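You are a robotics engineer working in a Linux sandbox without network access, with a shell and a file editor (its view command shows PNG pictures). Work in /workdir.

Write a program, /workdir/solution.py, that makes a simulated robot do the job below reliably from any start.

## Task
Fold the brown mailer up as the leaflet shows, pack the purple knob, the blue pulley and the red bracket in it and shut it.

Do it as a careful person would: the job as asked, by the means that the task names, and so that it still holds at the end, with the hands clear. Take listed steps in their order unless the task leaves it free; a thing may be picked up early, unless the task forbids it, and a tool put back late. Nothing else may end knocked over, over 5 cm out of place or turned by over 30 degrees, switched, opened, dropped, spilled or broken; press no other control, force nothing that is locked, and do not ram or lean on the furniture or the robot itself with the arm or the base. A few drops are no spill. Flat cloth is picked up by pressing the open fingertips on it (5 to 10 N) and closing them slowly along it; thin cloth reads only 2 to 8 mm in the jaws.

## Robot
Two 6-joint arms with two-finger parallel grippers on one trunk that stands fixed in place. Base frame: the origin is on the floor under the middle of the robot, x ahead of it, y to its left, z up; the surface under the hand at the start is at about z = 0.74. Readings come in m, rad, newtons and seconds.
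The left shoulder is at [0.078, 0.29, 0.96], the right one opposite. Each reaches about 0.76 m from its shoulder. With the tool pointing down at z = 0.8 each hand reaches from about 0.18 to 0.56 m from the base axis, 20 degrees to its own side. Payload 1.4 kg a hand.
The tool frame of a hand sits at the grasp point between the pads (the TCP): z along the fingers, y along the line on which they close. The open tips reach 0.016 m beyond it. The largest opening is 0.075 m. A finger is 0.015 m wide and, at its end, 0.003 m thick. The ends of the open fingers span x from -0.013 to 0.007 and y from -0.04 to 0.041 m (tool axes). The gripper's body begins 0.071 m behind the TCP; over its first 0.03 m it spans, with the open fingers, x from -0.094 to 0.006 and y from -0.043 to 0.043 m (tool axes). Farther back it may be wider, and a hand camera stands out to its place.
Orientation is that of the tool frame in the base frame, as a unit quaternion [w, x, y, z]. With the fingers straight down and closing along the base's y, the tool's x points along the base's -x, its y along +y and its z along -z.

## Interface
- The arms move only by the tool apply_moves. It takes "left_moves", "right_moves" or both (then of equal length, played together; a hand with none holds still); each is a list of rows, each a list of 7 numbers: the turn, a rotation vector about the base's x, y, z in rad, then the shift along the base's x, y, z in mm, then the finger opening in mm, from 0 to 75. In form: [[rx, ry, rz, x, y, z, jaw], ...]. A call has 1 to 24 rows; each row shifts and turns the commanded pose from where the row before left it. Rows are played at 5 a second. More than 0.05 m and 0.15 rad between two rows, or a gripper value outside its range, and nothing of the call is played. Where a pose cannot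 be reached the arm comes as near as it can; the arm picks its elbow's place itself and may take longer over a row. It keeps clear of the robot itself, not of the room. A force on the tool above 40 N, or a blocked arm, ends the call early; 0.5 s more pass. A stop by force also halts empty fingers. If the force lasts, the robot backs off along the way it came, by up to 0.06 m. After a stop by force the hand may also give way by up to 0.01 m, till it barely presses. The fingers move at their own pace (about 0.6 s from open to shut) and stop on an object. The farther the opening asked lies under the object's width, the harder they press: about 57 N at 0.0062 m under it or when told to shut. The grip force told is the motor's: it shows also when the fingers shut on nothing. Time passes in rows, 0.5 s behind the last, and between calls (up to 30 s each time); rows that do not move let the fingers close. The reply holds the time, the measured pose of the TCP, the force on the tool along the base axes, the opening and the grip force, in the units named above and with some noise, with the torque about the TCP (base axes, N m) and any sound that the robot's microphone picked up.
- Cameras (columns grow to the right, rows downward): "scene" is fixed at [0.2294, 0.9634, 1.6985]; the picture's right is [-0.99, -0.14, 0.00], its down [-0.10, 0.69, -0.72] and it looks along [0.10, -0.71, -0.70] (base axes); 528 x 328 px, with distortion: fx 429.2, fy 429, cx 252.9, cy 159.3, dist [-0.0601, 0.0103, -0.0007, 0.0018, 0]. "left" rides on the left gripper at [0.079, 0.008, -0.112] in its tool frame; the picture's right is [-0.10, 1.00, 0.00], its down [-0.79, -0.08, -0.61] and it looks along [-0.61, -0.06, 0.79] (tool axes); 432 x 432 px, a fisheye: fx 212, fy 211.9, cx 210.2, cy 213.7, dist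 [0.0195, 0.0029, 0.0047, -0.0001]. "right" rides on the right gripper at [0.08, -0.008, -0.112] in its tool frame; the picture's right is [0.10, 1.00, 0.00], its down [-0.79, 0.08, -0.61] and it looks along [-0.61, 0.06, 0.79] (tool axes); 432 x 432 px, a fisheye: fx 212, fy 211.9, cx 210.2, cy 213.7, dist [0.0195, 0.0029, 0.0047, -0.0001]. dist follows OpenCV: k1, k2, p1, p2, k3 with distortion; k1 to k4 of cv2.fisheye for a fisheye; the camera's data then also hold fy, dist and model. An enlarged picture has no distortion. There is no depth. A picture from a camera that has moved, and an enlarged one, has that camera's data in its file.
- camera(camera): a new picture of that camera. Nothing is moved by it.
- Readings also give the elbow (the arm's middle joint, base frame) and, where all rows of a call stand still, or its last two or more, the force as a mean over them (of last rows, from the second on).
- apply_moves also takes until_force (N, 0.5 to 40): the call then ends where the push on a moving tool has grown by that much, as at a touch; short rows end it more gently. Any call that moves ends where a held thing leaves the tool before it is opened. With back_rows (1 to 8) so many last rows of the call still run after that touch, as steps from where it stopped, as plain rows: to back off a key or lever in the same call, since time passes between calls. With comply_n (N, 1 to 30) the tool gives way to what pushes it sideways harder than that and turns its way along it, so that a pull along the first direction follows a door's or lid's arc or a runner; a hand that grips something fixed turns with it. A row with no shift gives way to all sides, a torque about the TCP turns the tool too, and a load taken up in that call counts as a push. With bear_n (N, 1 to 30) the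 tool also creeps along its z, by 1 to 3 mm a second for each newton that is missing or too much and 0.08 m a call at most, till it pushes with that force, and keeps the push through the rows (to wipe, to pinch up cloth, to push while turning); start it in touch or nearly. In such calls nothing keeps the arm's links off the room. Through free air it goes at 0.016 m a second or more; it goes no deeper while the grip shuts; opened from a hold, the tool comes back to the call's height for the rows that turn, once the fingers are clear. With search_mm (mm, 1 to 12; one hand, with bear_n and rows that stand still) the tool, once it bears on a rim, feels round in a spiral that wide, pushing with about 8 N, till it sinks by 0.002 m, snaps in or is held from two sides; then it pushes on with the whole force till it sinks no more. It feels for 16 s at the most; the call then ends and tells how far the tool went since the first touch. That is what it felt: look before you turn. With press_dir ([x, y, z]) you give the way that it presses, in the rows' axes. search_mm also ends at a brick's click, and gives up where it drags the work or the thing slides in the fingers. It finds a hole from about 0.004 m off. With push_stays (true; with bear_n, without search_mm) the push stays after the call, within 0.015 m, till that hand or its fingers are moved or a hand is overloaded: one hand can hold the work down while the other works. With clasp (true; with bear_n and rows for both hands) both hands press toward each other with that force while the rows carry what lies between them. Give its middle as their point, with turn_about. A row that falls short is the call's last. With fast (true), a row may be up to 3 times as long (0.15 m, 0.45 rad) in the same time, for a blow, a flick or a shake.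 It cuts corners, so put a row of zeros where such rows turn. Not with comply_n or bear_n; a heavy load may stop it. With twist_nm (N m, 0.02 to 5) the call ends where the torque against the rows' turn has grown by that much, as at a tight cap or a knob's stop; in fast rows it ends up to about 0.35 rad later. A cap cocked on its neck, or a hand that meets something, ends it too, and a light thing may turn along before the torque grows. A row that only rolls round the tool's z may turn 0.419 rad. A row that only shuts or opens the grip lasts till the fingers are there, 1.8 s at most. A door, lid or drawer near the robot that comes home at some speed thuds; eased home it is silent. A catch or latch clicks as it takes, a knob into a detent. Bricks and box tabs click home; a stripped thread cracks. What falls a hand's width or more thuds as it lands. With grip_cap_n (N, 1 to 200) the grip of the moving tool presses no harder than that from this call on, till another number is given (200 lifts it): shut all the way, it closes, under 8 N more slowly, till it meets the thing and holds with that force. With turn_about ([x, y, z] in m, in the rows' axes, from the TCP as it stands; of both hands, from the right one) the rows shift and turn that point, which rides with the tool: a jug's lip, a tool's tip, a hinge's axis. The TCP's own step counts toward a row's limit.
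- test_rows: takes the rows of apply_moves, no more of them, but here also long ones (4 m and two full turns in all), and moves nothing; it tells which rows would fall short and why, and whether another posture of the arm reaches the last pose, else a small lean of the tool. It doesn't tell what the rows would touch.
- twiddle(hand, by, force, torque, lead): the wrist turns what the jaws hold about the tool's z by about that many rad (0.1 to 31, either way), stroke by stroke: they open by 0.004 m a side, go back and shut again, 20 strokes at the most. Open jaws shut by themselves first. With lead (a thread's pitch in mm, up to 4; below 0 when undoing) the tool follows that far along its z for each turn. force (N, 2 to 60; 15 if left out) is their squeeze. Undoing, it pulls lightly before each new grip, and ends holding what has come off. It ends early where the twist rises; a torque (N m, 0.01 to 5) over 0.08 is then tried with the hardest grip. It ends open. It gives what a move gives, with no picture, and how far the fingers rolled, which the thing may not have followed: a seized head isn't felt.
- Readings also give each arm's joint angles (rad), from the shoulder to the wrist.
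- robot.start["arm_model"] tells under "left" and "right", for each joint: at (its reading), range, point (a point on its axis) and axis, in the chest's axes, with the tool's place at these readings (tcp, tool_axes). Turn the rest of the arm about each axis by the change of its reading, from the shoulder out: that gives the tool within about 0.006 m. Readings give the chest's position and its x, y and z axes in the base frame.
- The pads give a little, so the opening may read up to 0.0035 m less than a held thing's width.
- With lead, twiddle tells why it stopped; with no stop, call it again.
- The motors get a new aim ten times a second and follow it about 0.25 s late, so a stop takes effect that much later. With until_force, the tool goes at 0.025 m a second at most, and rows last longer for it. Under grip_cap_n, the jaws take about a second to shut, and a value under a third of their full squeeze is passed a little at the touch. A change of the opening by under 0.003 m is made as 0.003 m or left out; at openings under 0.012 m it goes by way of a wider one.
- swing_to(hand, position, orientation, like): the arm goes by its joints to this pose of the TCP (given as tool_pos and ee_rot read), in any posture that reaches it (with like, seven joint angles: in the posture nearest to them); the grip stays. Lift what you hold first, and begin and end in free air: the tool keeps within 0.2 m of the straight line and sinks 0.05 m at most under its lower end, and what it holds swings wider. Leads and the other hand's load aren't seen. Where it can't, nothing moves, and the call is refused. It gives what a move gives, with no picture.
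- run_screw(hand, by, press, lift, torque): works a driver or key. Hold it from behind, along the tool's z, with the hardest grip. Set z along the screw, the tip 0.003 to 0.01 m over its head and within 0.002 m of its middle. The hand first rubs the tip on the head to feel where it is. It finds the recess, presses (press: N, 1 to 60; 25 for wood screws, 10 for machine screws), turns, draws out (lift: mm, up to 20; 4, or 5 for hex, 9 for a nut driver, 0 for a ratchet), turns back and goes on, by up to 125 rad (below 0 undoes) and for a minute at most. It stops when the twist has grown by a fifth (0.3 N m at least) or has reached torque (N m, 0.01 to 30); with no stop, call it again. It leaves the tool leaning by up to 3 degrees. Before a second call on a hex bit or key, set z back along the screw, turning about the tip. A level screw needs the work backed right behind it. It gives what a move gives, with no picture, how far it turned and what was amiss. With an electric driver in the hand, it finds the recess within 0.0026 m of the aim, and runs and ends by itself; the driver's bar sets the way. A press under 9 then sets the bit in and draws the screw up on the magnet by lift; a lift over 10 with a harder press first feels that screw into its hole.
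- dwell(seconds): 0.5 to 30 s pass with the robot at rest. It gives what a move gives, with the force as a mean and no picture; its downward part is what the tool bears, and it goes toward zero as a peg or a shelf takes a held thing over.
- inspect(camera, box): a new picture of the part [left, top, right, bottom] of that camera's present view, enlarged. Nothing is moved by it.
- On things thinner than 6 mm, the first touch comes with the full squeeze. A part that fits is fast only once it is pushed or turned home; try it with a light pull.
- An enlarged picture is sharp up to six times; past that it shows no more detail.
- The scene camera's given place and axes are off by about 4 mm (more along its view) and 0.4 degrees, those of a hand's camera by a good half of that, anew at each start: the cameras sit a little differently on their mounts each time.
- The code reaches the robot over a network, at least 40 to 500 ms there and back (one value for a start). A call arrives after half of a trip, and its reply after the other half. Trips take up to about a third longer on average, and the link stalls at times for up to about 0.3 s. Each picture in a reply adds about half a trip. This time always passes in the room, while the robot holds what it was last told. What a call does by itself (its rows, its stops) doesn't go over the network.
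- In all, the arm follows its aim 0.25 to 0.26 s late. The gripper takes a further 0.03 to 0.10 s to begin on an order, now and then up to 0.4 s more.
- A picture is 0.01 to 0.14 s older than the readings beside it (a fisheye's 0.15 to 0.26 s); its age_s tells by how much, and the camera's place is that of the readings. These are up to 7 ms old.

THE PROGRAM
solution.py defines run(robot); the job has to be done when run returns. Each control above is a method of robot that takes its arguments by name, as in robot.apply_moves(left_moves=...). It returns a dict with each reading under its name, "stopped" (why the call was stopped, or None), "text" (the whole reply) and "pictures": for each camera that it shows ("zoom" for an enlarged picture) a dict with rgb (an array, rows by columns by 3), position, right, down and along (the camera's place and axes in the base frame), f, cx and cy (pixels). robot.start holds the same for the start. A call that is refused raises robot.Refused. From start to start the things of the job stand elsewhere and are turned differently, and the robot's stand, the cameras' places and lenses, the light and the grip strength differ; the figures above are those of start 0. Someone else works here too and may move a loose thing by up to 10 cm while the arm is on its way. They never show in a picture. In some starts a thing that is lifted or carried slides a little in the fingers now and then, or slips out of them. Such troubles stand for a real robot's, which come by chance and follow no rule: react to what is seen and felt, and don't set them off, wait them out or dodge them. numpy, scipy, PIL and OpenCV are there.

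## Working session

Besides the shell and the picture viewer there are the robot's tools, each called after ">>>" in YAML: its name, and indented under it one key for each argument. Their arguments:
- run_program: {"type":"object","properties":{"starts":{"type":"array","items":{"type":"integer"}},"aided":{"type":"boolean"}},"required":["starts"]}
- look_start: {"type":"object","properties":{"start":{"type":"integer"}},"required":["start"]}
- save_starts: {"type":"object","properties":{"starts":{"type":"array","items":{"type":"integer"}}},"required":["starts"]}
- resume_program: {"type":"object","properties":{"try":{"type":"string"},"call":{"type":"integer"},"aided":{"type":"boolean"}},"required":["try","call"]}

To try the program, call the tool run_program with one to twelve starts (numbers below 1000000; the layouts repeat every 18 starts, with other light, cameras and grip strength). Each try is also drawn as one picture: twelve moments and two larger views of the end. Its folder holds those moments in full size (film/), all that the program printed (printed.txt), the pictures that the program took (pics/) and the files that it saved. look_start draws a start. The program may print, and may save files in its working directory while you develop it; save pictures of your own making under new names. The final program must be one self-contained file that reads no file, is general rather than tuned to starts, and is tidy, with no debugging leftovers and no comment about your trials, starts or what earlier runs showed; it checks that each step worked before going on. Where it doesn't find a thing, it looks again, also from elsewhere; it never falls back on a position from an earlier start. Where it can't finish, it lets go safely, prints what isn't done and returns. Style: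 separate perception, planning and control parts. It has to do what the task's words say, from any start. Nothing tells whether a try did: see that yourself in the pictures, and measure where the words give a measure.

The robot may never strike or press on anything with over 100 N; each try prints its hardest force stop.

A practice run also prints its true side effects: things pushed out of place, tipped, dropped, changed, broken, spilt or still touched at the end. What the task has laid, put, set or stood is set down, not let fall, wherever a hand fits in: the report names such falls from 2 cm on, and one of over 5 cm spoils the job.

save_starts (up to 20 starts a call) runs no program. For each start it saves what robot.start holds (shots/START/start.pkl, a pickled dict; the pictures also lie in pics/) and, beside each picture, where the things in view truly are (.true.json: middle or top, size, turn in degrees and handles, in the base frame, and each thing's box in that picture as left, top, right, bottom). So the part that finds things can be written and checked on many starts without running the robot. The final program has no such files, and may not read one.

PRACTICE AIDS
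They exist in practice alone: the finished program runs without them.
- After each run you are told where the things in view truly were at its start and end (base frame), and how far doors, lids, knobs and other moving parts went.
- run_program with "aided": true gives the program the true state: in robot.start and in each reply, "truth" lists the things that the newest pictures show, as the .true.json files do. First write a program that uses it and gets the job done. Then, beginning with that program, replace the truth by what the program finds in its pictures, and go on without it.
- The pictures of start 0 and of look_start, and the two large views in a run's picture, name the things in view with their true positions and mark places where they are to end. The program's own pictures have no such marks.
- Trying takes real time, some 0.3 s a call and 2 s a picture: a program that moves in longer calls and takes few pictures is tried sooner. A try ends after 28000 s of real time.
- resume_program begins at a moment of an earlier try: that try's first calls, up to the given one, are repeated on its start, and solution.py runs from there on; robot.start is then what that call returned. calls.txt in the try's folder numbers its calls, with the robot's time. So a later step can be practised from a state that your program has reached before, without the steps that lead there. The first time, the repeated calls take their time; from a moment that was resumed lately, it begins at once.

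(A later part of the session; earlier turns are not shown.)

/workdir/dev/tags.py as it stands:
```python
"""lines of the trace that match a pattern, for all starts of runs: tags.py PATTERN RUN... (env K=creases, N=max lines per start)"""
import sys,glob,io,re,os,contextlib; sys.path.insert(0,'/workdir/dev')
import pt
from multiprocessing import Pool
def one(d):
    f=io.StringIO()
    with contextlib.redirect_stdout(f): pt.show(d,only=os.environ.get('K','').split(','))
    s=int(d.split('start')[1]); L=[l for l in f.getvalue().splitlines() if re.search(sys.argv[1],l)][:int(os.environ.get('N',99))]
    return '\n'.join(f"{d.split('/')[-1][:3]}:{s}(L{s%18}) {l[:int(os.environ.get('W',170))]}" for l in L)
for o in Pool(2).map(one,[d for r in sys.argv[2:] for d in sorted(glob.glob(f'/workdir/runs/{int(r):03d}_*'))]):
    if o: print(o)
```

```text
truly, parts that move: brown mailer right back ear turns from 90 (shut) to 0 (open) degrees: 0 at the start, -33.5 to 154.5 on the way, 85.5 at the end; brown mailer right wall top turns from 90 (shut) to 0 (open) degrees: 0 at the start, -5.2 to 98.2 on the way, 24.9 at the end; brown mailer right outer wall turns from 90 (shut) to 0 (open) degrees: 0 at the start, 0 to 90.5 on the way, 46.2 at the end; brown mailer right inner wall turns from 90 (shut) to 0 (open) degrees: 0 at the start, 0 to 132.1 on the way, 75.7 at the end; brown mailer right lid wing turns from 90 (shut) to 0 (open) degrees: 0 at the start, -20.9 to 35.5 on the way, -0.1 at the end; brown mailer left back ear turns from 90 (shut) to 0 (open) degrees: 0 at the start, -33.5 to 0.1 on the way, -11.9 at the end; brown mailer back wall turns from 90 (shut) to 0 (open) degrees: -0 at the start, -0 to 149.4 on the way, 88.6 at the end; brown mailer right front ear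 turns from 90 (shut) to 0 (open) degrees: -0 at the start, -0 to 165.5 on the way, 89.2 at the end
While folding the first side: the right inner wall does not turn down
While folding the first side: the right inner wall did not go down: the jaws closed to 49.8 mm
While folding the first side: stopped in row 8 (right hand): the force on the tool passed its limit at 40 N (the readings are from after the stop); the commanded pose is now the measured one
While folding the first side: stopped in row 8 (right hand): the force on the tool passed its limit at 41 N (the readings are from after the stop); the commanded pose is now the measured one
Not done: folding the first side; folding the second side; packing the parts; shutting the lid
t 506.0 calls 369 cpu 40

start 207: the program ran to its end; ended at 590 s after 382 calls; force stops 0; side effects: none; picture: runs/083_start207/film.png
truly, at the start (base frame, m): brown mailer middle [0.329, 0.055, 0.741], turned -113.0 degrees; purple knob middle [0.509, 0.237, 0.75], turned 167.0 degrees; brown mailer inside top [0.333, 0.053, 0.743], turned -113.0 degrees; blue pulley middle [0.555, -0.232, 0.75], turned -51.0 degrees; red bracket middle [0.389, -0.203, 0.75], turned 54.0 degrees; spacer tube middle [0.406, -0.452, 0.763], turned -90.0 degrees; bearing plate middle [0.32, -0.42, 0.744], turned -90.0 degrees; gearbox base middle [0.435, -0.62, 0.778], turned -90.0 degrees; spacer tube middle [0.406, -0.4, 0.763], turned -90.0 degrees; double gear middle [0.476, -0.448, 0.774], turned -90.0 degrees; brown mailer front wall middle [0.246, 0.091, 0.741], turned to 0.0 degrees (shut 90.0, open 0.0); brown mailer left front ear middle [0.296, 0.203, 0.741], turned to -0.0 degrees (shut 90.0, open 0.0); crank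 gear middle [0.476, -0.366, 0.783], turned -90.0 degrees; gear holder middle [0.443, -0.371, 0.747], turned -90.0 degrees; brown mailer left outer wall middle [0.38, 0.172, 0.741], turned to 0.0 degrees (shut 90.0, open 0.0); brown mailer right front ear middle [0.199, -0.022, 0.741], turned to -0.0 degrees (shut 90.0, open 0.0)
truly, at the end (base frame, m): brown mailer middle [0.403, 0.087, 0.741], turned -95.0 degrees; purple knob middle [0.59, 0.256, 0.75], turned 163.0 degrees; brown mailer inside top [0.407, 0.086, 0.743], turned -95.0 degrees; blue pulley middle [0.555, -0.232, 0.75], turned -51.0 degrees; red bracket middle [0.303, -0.283, 0.75], turned 12.0 degrees; brown mailer right lid wing middle [0.452, -0.027, 0.861], turned to -0.4 degrees (shut 90.0, open 0.0); brown mailer left lid wing middle [0.472, 0.189, 0.861], turned to -0.6 degrees (shut 90.0, open 0.0); brown mailer tuck flap middle [0.46, 0.081, 0.945], turned to 0.0 degrees (shut 90.0, open 0.0); brown mailer left wall top middle [0.411, 0.181, 0.8], turned to 83.4 degrees (shut 90.0, open 0.0); brown mailer right inner wall middle [0.389, -0.059, 0.787], turned to 67.2 degrees (shut 90.0, open 0.0); brown mailer lid middle [0.462, 0.081, 0.859], turned to 0.1 degrees (shut 90.0, open 0.0); brown mailer right front ear middle [0.36, -0.005, 0.769], turned to 89.6 degrees (shut 90.0, open 0.0); brown mailer left outer wall middle [0.411, 0.185, 0.771], turned to 89.6 degrees (shut 90.0, open 0.0); brown mailer left inner wall middle [0.411, 0.178, 0.772], turned to 95.8 degrees (shut 90.0, open 0.0); brown mailer right wall top middle [0.388, -0.069, 0.759], turned to 34.8 degrees (shut 90.0, open 0.0); brown mailer right back ear middle [0.428, -0.007, 0.769], turned to 98.7 degrees (shut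 90.0, open 0.0)
truly, parts that move: brown mailer front wall turns from 90 (shut) to 0 (open) degrees: 0 at the start, 0 to 90.8 on the way, 90.1 at the end; brown mailer left front ear turns from 90 (shut) to 0 (open) degrees: -0 at the start, -0 to 169.1 on the way, 89.6 at the end; brown mailer left outer wall turns from 90 (shut) to 0 (open) degrees: 0 at the start, 0 to 90.4 on the way, 89.6 at the end; brown mailer right front ear turns from 90 (shut) to 0 (open) degrees: -0 at the start, -0 to 158.3 on the way, 89.6 at the end; brown mailer right back ear turns from 90 (shut) to 0 (open) degrees: 0 at the start, -21.2 to 166.5 on the way, 98.7 at the end; brown mailer left wall top turns from 90 (shut) to 0 (open) degrees: 0 at the start, 0 to 98 on the way, 83.4 at the end; brown mailer left inner wall turns from 90 (shut) to 0 (open) degrees: 0 at the start, 0 to 111.7 on the way, 95.8 at the end; brown mailer right outer wall turns from 90 (shut) to 0 (open) degrees: 0 at the start, 0 to 90.4 on the way, 15 at the end
While folding the second side: the right inner wall does not turn down
While folding the second side: the right inner wall does not turn down
While folding the second side: the right inner wall did not go down: the jaws closed to 15.0 mm
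While folding the second side: the right inner wall did not go down: the jaws closed to 2.1 mm
Not done: folding the second side; packing the parts; shutting the lid
t 589.4 calls 382 cpu 38
```

```bash
cd /workdir; for s in 536523 213 200; do echo == $s; K=L,T W=230 N=22 python3 dev/tags.py 'lower|press_home|bend_flaps:22(7[0-9]|8)|SETB' 83 2>/dev/null | grep ":$s(" | cut -d' ' -f2- | sed -n 3,22p; done
```

```text
== 536523
440 658s LOOK bend_flaps:2274 T(383,37,5) d[16,-14,0,0,0,0] L3 T0 fit 176 0.93
472 719s bend_flaps:2282 T(386,39,5) d[12,-12,0,0,0,0] L1/6 T67 |R e0,-1,-1 r0 w50.2
476 726s bend_flaps:2283 T(386,38,5) d[12,-12,0,0,0,0] L1/6 T67 |L e-3,-1,-3 r0 w59.8 |R e1,-1,-2 r0 w50.2
478 726s LOOK bend_flaps:2283 T(386,38,5) d[14,-12,0,0,0,0] L1/5 T67 fit 337 0.82
522 809s bend_flaps:2282 T(375,36,5) d[12,-14,0,0,0,0] L2/5 T66/63 |L e-1,-2,0 r0 w50.2
524 811s bend_flaps:2283 T(375,36,5) d[12,-14,0,0,0,0] L2/5 T66/63 |L e-4,-2,-1 r0 w50.2 |R e2,-1,-3 r0 w59.5
526 811s LOOK bend_flaps:2283 T(375,36,5) d[13,-11,0,0,0,0] L2 T66 fit 341 0.83
528 818s lower:2310 T(375,37,5) d[13,-11,0,0,0,0] L2 T66 |L e-3,-3,0 r0 w32.3 |R e-35,-36,-47 r13 w0.0
530 823s lower:2315 T(390,39,5) d[28,-10,0,0,0,0] L83/72 T72/115 |L e-6,4,-8 r2 w39.7
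532 826s lower:2320 T(388,39,5) d[26,-10,0,0,0,0] L80/77 T67/100 |L e0,4,-7 r2 w62.4 |R e2,-2,-1 r0 w0.0
534 828s press_home:2325 T(387,39,5) d[26,-9,0,0,0,0] L87/91 T43/92 |L e-1,5,0 r2 w62.1
537 846s press_home:2327 T(386,39,5) d[24,-10,0,0,0,0] L60/91 T52/92 |L e2,-1,0 r1 w62.4
539 850s press_home:2328 T(386,39,5) d[24,-10,0,0,0,0] L55/91 T52/92 |L e-3,-1,0 r0 w62.4 |R e2,0,1 r1 w0.0
541 850s LOOK press_home:2328 T(386,39,5) d[16,-13,0,0,0,0] L55 T52/60 fit 240 0.88
   # 541 SETBACK Setback('the lid does not stay shut')
549 860s bend_flaps:2271 T(386,39,5) d[15,-11,0,0,0,0] L55 T52 |L e-3,-1,-6 r1 w74.6 |R e-2,-2,-6 r1 w30.1
551 860s LOOK bend_flaps:2271 T(386,39,5) d[14,-12,0,0,0,0] L55 T52 fit 254 0.90
553 866s lower:2310 T(386,39,5) d[15,-11,0,0,0,0] L55 T52 |L e-2,-1,0 r0 w31.7 |R e-4,-4,-7 r1 w0.0
555 870s lower:2315 T(387,39,5) d[15,-12,0,0,0,0] L85/72 T65/115 |L e-13,3,1 r3 w39.0
557 872s lower:2320 T(387,39,5) d[15,-11,0,0,0,0] L80/77 T65/100 |L e-3,4,-8 r1 w62.1 |R e0,-2,-1 r0 w0.0
== 213
431 703s LOOK bend_flaps:2271 T(374,51,1) d[7,-1,0,0,0,0] L0 T0 fit 300 0.81
438 716s LOOK bend_flaps:2274 T(371,49,3) d[8,-4,0,0,0,1] L2 T0 fit 154 0.90
470 781s bend_flaps:2282 T(375,49,4) d[3,-3,0,0,0,0] L1/6 T66 |R e0,-1,0 r0 w50.0
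474 788s bend_flaps:2283 T(375,49,4) d[3,-3,0,0,0,0] L1/6 T66 |L e0,1,1 r0 w60.1 |R e0,-1,-2 r0 w50.0
476 788s LOOK bend_flaps:2283 T(375,49,4) d[6,-3,0,0,0,0] L1/4 T66 fit 332 0.81
501 838s bend_flaps:2282 T(372,50,4) d[4,-4,0,0,0,0] L0 T65 |L e1,0,3 r0 w50.4
503 840s bend_flaps:2283 T(371,50,4) d[4,-4,0,0,0,0] L0 T65 |L e1,2,3 r0 w50.4 |R e2,-1,-3 r0 w60.1
505 840s LOOK bend_flaps:2283 T(371,50,4) d[4,-1,0,0,0,0] L0 T65 fit 334 0.83
507 847s lower:2310 T(371,50,4) d[4,-1,0,0,0,0] L0 T65 |L e0,1,2 r0 w32.4 |R e-36,-38,-49 r13 w0.0
509 853s lower:2315 T(386,53,4) d[19,2,0,0,0,0] L82/72 T74/115 |L e-6,6,-7 r2 w40.3
511 856s lower:2320 T(385,54,4) d[18,2,0,0,0,0] L79 T66/100 |L e2,6,-5 r2 w62.3 |R e0,-1,0 r0 w0.0
513 858s press_home:2325 T(383,55,4) d[16,4,0,0,0,0] L87/91 T44/92 |L e0,8,1 r2 w61.9
516 877s press_home:2327 T(383,54,4) d[16,3,0,0,0,0] L59/91 T52/92 |L e4,1,2 r1 w61.9
518 881s press_home:2328 T(383,54,4) d[16,3,0,0,0,0] L55/91 T52/92 |L e-1,1,1 r0 w61.9 |R e2,0,0 r1 w0.0
520 881s LOOK press_home:2328 T(383,54,4) d[8,-8,0,0,0,0] L55/58 T52/64 fit 280 0.91
   # 520 SETBACK Setback('the lid does not stay shut')
528 892s bend_flaps:2271 T(383,54,4) d[8,-8,0,0,0,0] L55 T52/57 |L e-3,1,-3 r1 w73.8 |R e-1,-1,-4 r1 w29.5
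530 892s LOOK bend_flaps:2271 T(383,54,4) d[8,-6,0,0,0,0] L55 T52/55 fit 272 0.95
532 899s lower:2310 T(383,54,4) d[8,-6,0,0,0,0] L55 T52/55 |L e1,1,2 r0 w31.7 |R e-4,-4,-6 r1 w0.0
534 903s lower:2315 T(384,54,4) d[9,-6,0,0,0,0] L84/72 T69/115 |L e-12,3,-2 r3 w38.9
== 200
414 583s LOOK bend_flaps:2274 T(366,-59,4) d[-5,-4,0,0,0,1] L2 T0 fit 208 0.89
446 642s bend_flaps:2282 T(370,-58,4) d[-7,-4,0,0,0,0] L2/5 T68 |R e0,-2,1 r0 w50.0
450 648s bend_flaps:2283 T(370,-58,4) d[-7,-4,0,0,0,0] L2/5 T68 |L e1,-1,0 r0 w59.8 |R e1,0,0 r0 w50.0
452 648s LOOK bend_flaps:2283 T(370,-58,4) d[-6,-4,0,0,0,0] L2 T68 fit 472 0.87
477 693s bend_flaps:2282 T(373,-57,5) d[-8,-5,0,0,0,1] L-0 T68 |L e-1,2,-3 r1 w50.4
479 695s bend_flaps:2283 T(373,-57,5) d[-8,-5,0,0,0,1] L-0 T68 |L e2,-2,1 r1 w50.4 |R e3,-2,-1 r0 w59.8
481 695s LOOK bend_flaps:2283 T(373,-57,5) d[-7,-3,0,0,0,0] L-0 T68 wR92/104 fit 460 0.85
483 702s lower:2310 T(373,-57,5) d[-7,-3,0,0,0,0] L-0 T68 |L e0,-2,4 r2 w32.5 |R e-3,-3,-3 r1 w0.0
487 708s lower:2315 T(373,-57,5) d[-7,-3,0,0,0,0] L80/72 T81/115 |L e-6,3,-7 r2 w41.6
489 710s lower:2320 T(373,-57,5) d[-6,-3,0,0,0,0] L79 T68/100 |L e2,3,-7 r1 w61.6 |R e3,-2,2 r1 w0.0
491 712s press_home:2325 T(373,-57,5) d[-6,-3,0,0,0,0] L87/91 T47/92 |L e5,4,-1 r3 w61.6
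494 731s press_home:2327 T(372,-58,5) d[-7,-4,0,0,0,0] L57/91 T54/92 |L e3,0,-1 r1 w61.6
496 734s press_home:2328 T(372,-58,5) d[-7,-4,0,0,0,0] L54/91 T54/92 |L e2,-2,0 r1 w61.6 |R e1,0,-1 r0 w0.0
498 734s LOOK press_home:2328 T(372,-58,5) d[-6,-4,0,0,0,0] L54 T54 wR92/104 fit 397 0.90
   # 498 SETBACK Setback('the lid does not stay shut')
506 744s bend_flaps:2271 T(372,-58,4) d[-5,-4,0,0,0,0] L54 T54 |L e-1,0,-5 r1 w73.8 |R e1,-1,-2 r1 w30.1
508 744s LOOK bend_flaps:2271 T(372,-58,4) d[-6,-3,0,0,0,0] L54 T54 fit 399 0.92
510 750s lower:2310 T(372,-58,5) d[-6,-3,0,0,0,0] L54 T54 |L e1,-1,-1 r0 w31.5 |R e-1,-3,-3 r1 w0.0
512 754s lower:2315 T(372,-58,4) d[-6,-3,0,0,0,0] L86/72 T62/115 |L e-12,-3,3 r2 w39.2
514 756s lower:2320 T(373,-57,4) d[-5,-2,0,0,0,0] L81/77 T63/100 |L e0,4,-9 r1 w62.3 |R e3,-4,1 r1 w0.0
```

```bash
cd /workdir && K=L,T W=200 N=3 python3 dev/tags.py 'lower' 83 76 2>/dev/null | awk 'NR%3==2'
```

```text
083:200(L2) 487 708s lower:2315 T(373,-57,5) d[-7,-3,0,0,0,0] L80/72 T81/115 |L e-6,3,-7 r2 w41.6
083:201(L3) 459 713s lower:2315 T(383,-30,4) d[8,-12,0,0,0,0] F91 L82/72 T79/115 |L e-7,5,-9 r2 w41.0
083:203(L5) 471 771s lower:2315 T(379,-54,3) d[4,-2,0,0,0,0] L26/72 T150/115 tR95/81 iR85/98 |L e44,-6,55 r13 w41.2
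083:205(L7) 473 780s lower:2315 T(376,-36,-5) d[3,11,0,0,0,1] L26/72 T153/115 |R e48,6,54 r14 w39.7
083:210(L12) 458 829s lower:2315 T(375,-19,4) d[3,-12,0,0,0,0] L80/72 T98/115 |L e-9,5,-4 r2 w40.5
083:213(L15) 509 853s lower:2315 T(386,53,4) d[19,2,0,0,0,0] L82/72 T74/115 |L e-6,6,-7 r2 w40.3
083:215(L17) 455 663s lower:2315 T(355,-34,-5) d[-18,9,0,0,0,0] L83/72 T72/115 |R e-9,-8,-10 r3 w42.3
083:400620(L12) 455 770s lower:2315 T(362,-16,5) d[-2,-9,0,0,0,0] L82/72 T96/115 |L e-9,6,-9 r2 w40.1
083:536523(L15) 530 823s lower:2315 T(390,39,5) d[28,-10,0,0,0,0] L83/72 T72/115 |L e-6,4,-8 r2 w39.7
083:986244(L6) 469 678s lower:2315 T(366,29,4) d[-4,-5,0,0,0,0] L79/72 T103/115 |L e-6,4,-4 r2 w40.8
076:237782(L2) 478 786s lower:2285 T(393,-79,1) d[15,-24,0,0,0,-2] L8/1 T133 |L e-5,2,-7 r0 w27.1
076:281749(L13) 470 709s lower:2285 T(368,-43,-5) d[-3,3,0,0,0,0] L5/0 T142/130 |R e-2,-2,-12 r1 w26.8
076:334011(L3) 476 662s lower:2285 T(372,-14,3) d[2,-13,0,0,0,0] L9/1 T138/130 |L e-8,2,-11 r2 w26.9
076:352130(L14) 497 823s lower:2285 T(363,33,2) d[-4,6,0,0,0,0] L12/4 T135/130 |L e-7,2,-7 r2 w25.7
076:357327(L9) 469 866s lower:2285 T(369,34,-5) d[1,5,0,0,0,0] L7/1 T142/130 |R e-3,-6,-12 r2 w26.9
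076:438927(L15) 493 813s lower:2285 T(379,45,5) d[8,-8,0,0,0,0] L9/1 T131 |L e-7,2,-6 r2 w27.0
076:461440(L10) 510 728s lower:2285 T(358,54,5) d[-6,9,0,0,0,0] L8/-0 T133 |L e-8,3,-6 r2 w27.0
076:495030(L12) 481 767s lower:2285 T(363,-13,4) d[-3,15,0,0,0,0] L8/0 T132 |L e-8,4,-7 r2 w27.7
076:518722(L16) 471 729s lower:2285 T(366,50,-4) d[-5,8,0,0,0,0] L6/-0 T136/130 |R e-4,-4,-9 r2 w27.2
076:548295(L15) 497 762s lower:2285 T(382,44,5) d[11,-7,0,0,0,1] L8/1 T134/130 |L e-7,0,-7 r2 w26.7
076:64049(L5) 471 687s lower:2285 T(373,-56,4) d[-1,-3,0,0,0,0] L9/1 T138/130 |L e-8,3,-11 r2 w26.9
076:889613(L17) 456 856s lower:2285 T(371,-35,-3) d[-1,11,0,0,0,1] L8/0 T132 |R e-5,-2,-4 r2 w25.7
```

```bash
cd /workdir && grep -n "^class \|^def " src/7_steps.py && sed -n '/^class Lid/,$p' src/7_steps.py
```

```text
6:class LongWalls:
173:class SideWall:
341:class FirstSideWall(SideWall):
393:class SecondSideWall(SideWall):
409:def take_front_wall(bench, hand, v):
418:def take_side_wall(bench, hand):
426:def slide_by_wall(bench, hand, place):
443:class Porter:
575:class Lid:
class Lid:
    """Bends the tuck flap and the wings in and shuts the lid with the tuck flap held back."""

    # The lid's angle, the tuck flap's angle and the tool's lean.
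    CLOSING = ((5, 104, 0), (14, 107, 0), (24, 110, -2), (36, 116, -8), (48, 121, -16), (60, 122, -24), (69, 122, -30), (76, 112, -33))

    def __init__(self, bench, hand):
        self.bench, self.hand, self.helper = bench, hand, bench.other(hand)
        self.bent, self.closings = set(), 0

    def stance(self):
        return {crease: self.bench.box[crease] for crease in ("back", "lid")}

    def hold_lid(self):
        bench, hand, reach = self.bench, self.hand, self.bench.reach(self.hand)
        turn = square_attitude(86, 0, 48)
        tool = make_pose(turn, transform(panel_pose("lid", self.stance()), [LID_U + 85, 66, CARD / 2]) - turn @ PAD_MIDDLE)
        astride = reach.pose(tool, 50, step=20)
        off = astride.backed_off(75)
        bench.move({hand: [reach.beside(off, (-70, 40, 0)), reach.beside(off, (0, 25, 0)), astride]})
        bench.move({hand: [astride.but(jaw=12), astride.but(jaw=0), astride.but(jaw=0), reach.pose(tool, push=down(7))]}, wait=2)
        bench.confirm_hold(hand, "lid", ONE_CARD)

    def bend(self, hand, aims, **options):
        """Moves one hand while the other, which holds the box, pushes against it."""
        holder = self.bench.other(hand)
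        self.bench.move({hand: aims, holder: [holder.aim.but(push=holder.aim.push + 0.8 * (hand.aim.push - aim.push)) for aim in aims]},
                        **options)

    def bend_tuck(self, hand):
        bench, reach = self.bench, self.bench.reach(hand)

        def push(angle, force=0, jaw=50, gap=0):
            folds = {**self.stance(), "tuck": angle}
            turn = square_attitude(np.interp(angle, [0, 90], [80, 74]), np.interp(angle, [0, 20, 50], [10, 8, 0]),
                                   np.interp(angle, [0, 40, 90, 130], [40, 34, 20, 18]))
            tool = behind("tuck", folds, (TUCK_U + 44, 18), turn, jaw, 1, gap)
            return reach.pose(tool, jaw, force * panel_pose("tuck", folds)[:3, 2], 12)

        first, last = push(0, gap=14), push(70)
        bench.move({hand: [reach.beside(first, (-90, 110, 30)), reach.beside(first, (0, 110, 30)), first.but(step=25)]})
        self.bend(hand, [push(0), push(8, 4.5), push(18, 6), push(30, 6), push(44, 6), push(58, 6), push(72, 6), push(86, 5.5),
                         push(100, 5), push(114, 4.5, 44), push(126, 4, 38)], wait=4, tuck=126)
        self.bend(hand, [push(110, 2, 44), push(90, 1), last, reach.beside(last, (0, 90, 20))], tuck=67)

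    def bend_wing(self, hand):
        bench, reach = self.bench, self.bench.reach(hand)

        def push(angle, force=0, jaw=60, gap=0):
            folds = {**self.stance(), "wing": angle}
            turn = square_attitude(84, np.interp(angle, [90, 150], [-2, -9]), np.interp(angle, [90, 150], [54, 56]))
            lever = np.interp(angle, [0, 18, 44, 72, 120, 138], [38, 36, 32, 30, 30, 34])
            tool = behind("wing", folds, (LID_U + 56, WING_V + lever), turn, jaw, 1, gap)
            return reach.pose(tool, jaw, force * panel_pose("wing", folds)[:3, 2], 12)

        first, last = push(0, gap=14), push(90)
        bench.move({hand: [reach.beside(first, (-10, 50, 40)), reach.beside(first, (0, 40, 20)), first.but(step=25)]})
        self.bend(hand, [push(0), push(8, 2.8), push(18, 4), push(30, 4.2), push(44, 4.4), push(58, 4.4), push(72, 4.4), push(86, 4.2),
                         push(103, 3.8), push(120, 3.4, 50), push(138, 2, 36), push(150, 1, 26), push(160, 0, 18)],
                  wait=2, **hand.own_folds(wing=160))
        bench.driver.dwell(6)
        self.bend(hand, [push(140, 1, 34), push(115, 1, 50), last, reach.beside(last, (0, 40, 15))], **hand.own_folds(wing=94))

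    def bend_in(self, hand, flap, bend, view, enough):
        """Bends a flap until a look shows that it stays in."""
        bench = self.bench
        for _ in range(3):
            bend(hand)
            bench.look_out([hand])
            if view is not LOOKOUT:
                bench.expect(**{flap: bench.box[flap]})
                bench.look_out([hand], view)
                bench.move({hand: [bench.reach(hand).pose(LOOKOUT, hand.aim.jaw, step=40)]})
            if bench.box[flap] > enough:
                self.bent.add(flap)
                return
        raise Setback(f"a flap of the lid does not stay bent on the {hand.name} side")

    def bend_flaps(self):
        """The lid can be held only beside a wing that is still flat; after that the front wall is held."""
        bench, hand, helper = self.bench, self.hand, self.helper
        bench.look_out(bench.hands)
        if "tuck" not in self.bent:
            self.hold_lid()
            bench.look([helper])
            self.bend_in(helper, "tuck", self.bend_tuck, LOOKOUT, 48)
        for bender in (helper, hand):
            holder = bench.other(bender)
            if bender.own("wing") not in self.bent:
                if not holder.hold:
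                    take_front_wall(bench, holder, 30)
                self.bend_in(bender, bender.own("wing"), self.bend_wing, PAST_WING, 84)
                bench.release(holder, 50, 75 if holder.hold.thing == "lid" else 50)
                bench.look_out(bench.hands)

    def on_lid(self, angle, force=0, jaw=62, lean=0, gap=0):
        folds = {"back": self.bench.box["back"], "lid": angle}
        tool = behind("lid", folds, (LID_U + 84, -10), square_attitude(-90, lean, 26), jaw, 1, gap)
        return self.bench.reach(self.helper).pose(tool, jaw, down(force), 8)

    def holding_down(self):
        """The aims that press on the top of a side wall, beside the lid's way; else the box would slide from the tuck flap."""
        reach, turn = self.bench.reach(self.hand), attitude(0, -12, 36)
        return [reach.tip((-30, 170, 130), turn), reach.tip((-10, 97, 78), turn, step=20),
                reach.tip((-10, 96, WALL_HEIGHT), turn, step=5), reach.tip((-10, 96, WALL_HEIGHT), turn, push=down(15))]

    def lower(self):
        """Leads the tuck flap in behind the front wall, bent no farther than it needs: its spring keeps the lid shut."""
        bench, hand = self.bench, self.helper
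        reach, back, lid, tuck = bench.reach(hand), bench.box["back"], bench.box["lid"], bench.box["tuck"]

        def cage(lid_angle, tuck_angle, lean, depth, force=0, jaw=None):
            tool, jaw = cage_pose(back, lid_angle, tuck_angle, lean, depth, jaw)
            return reach.pose(tool, jaw, down(force), 10)

        def force(lid_angle):
            """A crease that has been bent before yields lightly as far as it was bent."""
            return np.interp(lid_angle, [14, 60], [7, 3]) * (1 if lid < 8 else ramp(lid_angle, lid, 2.2 * lid))

        first, holding = cage(lid, tuck, 0, 24, jaw=32), self.holding_down()
        bench.move({self.hand: holding,
                    hand: [reach.beside(first, (-110, 60, 20)), reach.beside(first, (-60, 10, 35)), reach.beside(first, (0, 0, 25))]})
        closing = [cage(angle, held + 4 * self.closings, lean, 30, force(angle))
                   for angle, held, lean in self.CLOSING if angle > min(lid + 3, 70)]
        self.closings += 1
        bench.move({hand: [first, cage(lid + 2, 100, 0, 25, force(lid + 2), 32)] + closing}, wait=1, lid=72, tuck=115)
        if hand.tip_error()[2] > 12:
            bench.move({hand: [aim.eased() for aim in closing[::-1]] + [first, reach.beside(first, (0, 0, 25))]}, lid=20, tuck=85)
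            self.bent -= {"wing", "wing_r"}
            raise Setback("a wing has met the top of its wall")
        bench.move({hand: [self.on_lid(76, 3, 50, -18), self.on_lid(77, 4)], self.hand: holding[-2::-1]}, lid=77, tuck=100)

    def press_home(self):
        """Held shut, the lid's crease loses some of its spring."""
        bench, hand = self.bench, self.helper
        bench.move({hand: [self.on_lid(83, 5), self.on_lid(90, 6), self.on_lid(91, 14)]}, lid=91, tuck=92)
        bench.driver.dwell(15)
        bench.move({hand: [self.on_lid(91), self.on_lid(91, gap=50)]})
        bench.look_out(bench.hands)
        if bench.box["lid"] < 86:
            raise Setback("the lid does not stay shut")

    def close(self):
        lid = self.bench.box["lid"]
        if lid < 70:
            self.bend_flaps()
            self.lower()
        else:
            self.bench.move({self.helper: [self.on_lid(lid, gap=50).but(step=30), self.on_lid(lid)]})
        self.press_home()
```

```bash
cd /workdir; cat src/9_job.py
```

```text
# ======================================================================================
# The job
# ======================================================================================


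class Job:
    """Does the steps in their order and tries a step again after a setback."""

    ATTEMPTS = 4

    def __init__(self, robot):
        self.bench = Bench(robot)
        self.layout = self.porter = self.long_walls = self.side_walls = self.lid = None
        self.done = 0

    def steps(self):
        return [("finding the mailer and the parts", self.survey), ("making room", self.make_room),
                ("folding the back wall", self.back_wall), ("folding the front wall", self.front_wall),
                ("folding the first side", self.first_side), ("folding the second side", self.second_side),
                ("packing the parts", self.pack), ("shutting the lid", self.shut)]

    def survey(self):
        survey = Survey(self.bench)
        survey.calibrate()
        survey.find_parts()

    def plan(self):
        bench = self.bench
        self.layout = Layout(bench.hands, bench.mat, bench.box.pose)
        self.porter = Porter(bench, self.layout)
        self.long_walls = LongWalls(bench, self.layout.leader, self.layout.first)
        self.side_walls = (FirstSideWall(bench, self.layout.leader, self.layout.first),
                           SecondSideWall(bench, self.layout.follower, self.layout.second))
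        self.lid = Lid(bench, self.layout.leader)

    def make_room(self):
        bench = self.bench
        if self.porter:
            self.porter.find_dropped()
        self.plan()
        bench.move({hand: [Reach(hand, self.layout.packing).tip((-30, 230, 150), attitude(0, -20), step=40)] for hand in bench.hands})
        self.porter.clear_the_way()

    def back_wall(self):
        if self.bench.box["back"] < 25 and not near(self.bench.box.pose, self.layout.start, 25, 10):
            self.make_room()
        self.long_walls.bring_to_place()
        self.long_walls.crease_back()

    def front_wall(self):
        self.long_walls.fold_front()

    def first_side(self):
        self.side_walls[0].fold()
        self.bench.settle(front=90, back=89)
        self.bench.settled.remove("lid")

    def second_side(self):
        self.side_walls[1].fold()

    def set_straight(self):
        """Slides the box to where it is packed and shut, unless it stands there."""
        bench, hand = self.bench, self.layout.leader
        if hand.hold or not near(bench.box.pose, self.layout.packing, 25, 7):
            slide_by_wall(bench, hand, self.layout.packing)
            bench.release(hand)

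    def pack(self):
        self.set_straight()
        self.bench.look_out(self.bench.hands)
        self.porter.pack_all()

    def shut(self):
        if all(self.bench.box[flap] < 25 for flap in ("lid", "tuck", "wing", "wing_r")):
            self.set_straight()
        self.lid.close()

    def recover(self):
        """Sets down what is held, takes both hands out of the way and looks at the mailer anew."""
        try:
            self.bench.withdraw()
            if self.done:
                self.bench.take_stock()
        except (Setback, self.bench.driver.robot.Refused) as trouble:
            print(f"While recovering: {trouble}")

    def attempt(self, name, step):
        for _ in range(self.ATTEMPTS):
            try:
                step()
                return True
            except (Setback, self.bench.driver.robot.Refused) as trouble:
                print(f"While {name}: {trouble}")
                self.recover()
        return False

    def run(self):
        steps = self.steps()
        while self.done < len(steps) and self.attempt(*steps[self.done]):
            self.done += 1
        if self.done < len(steps):
            print("Not done:", "; ".join(name for name, _ in steps[self.done:]))


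def run(robot):
    Job(robot).run()
```

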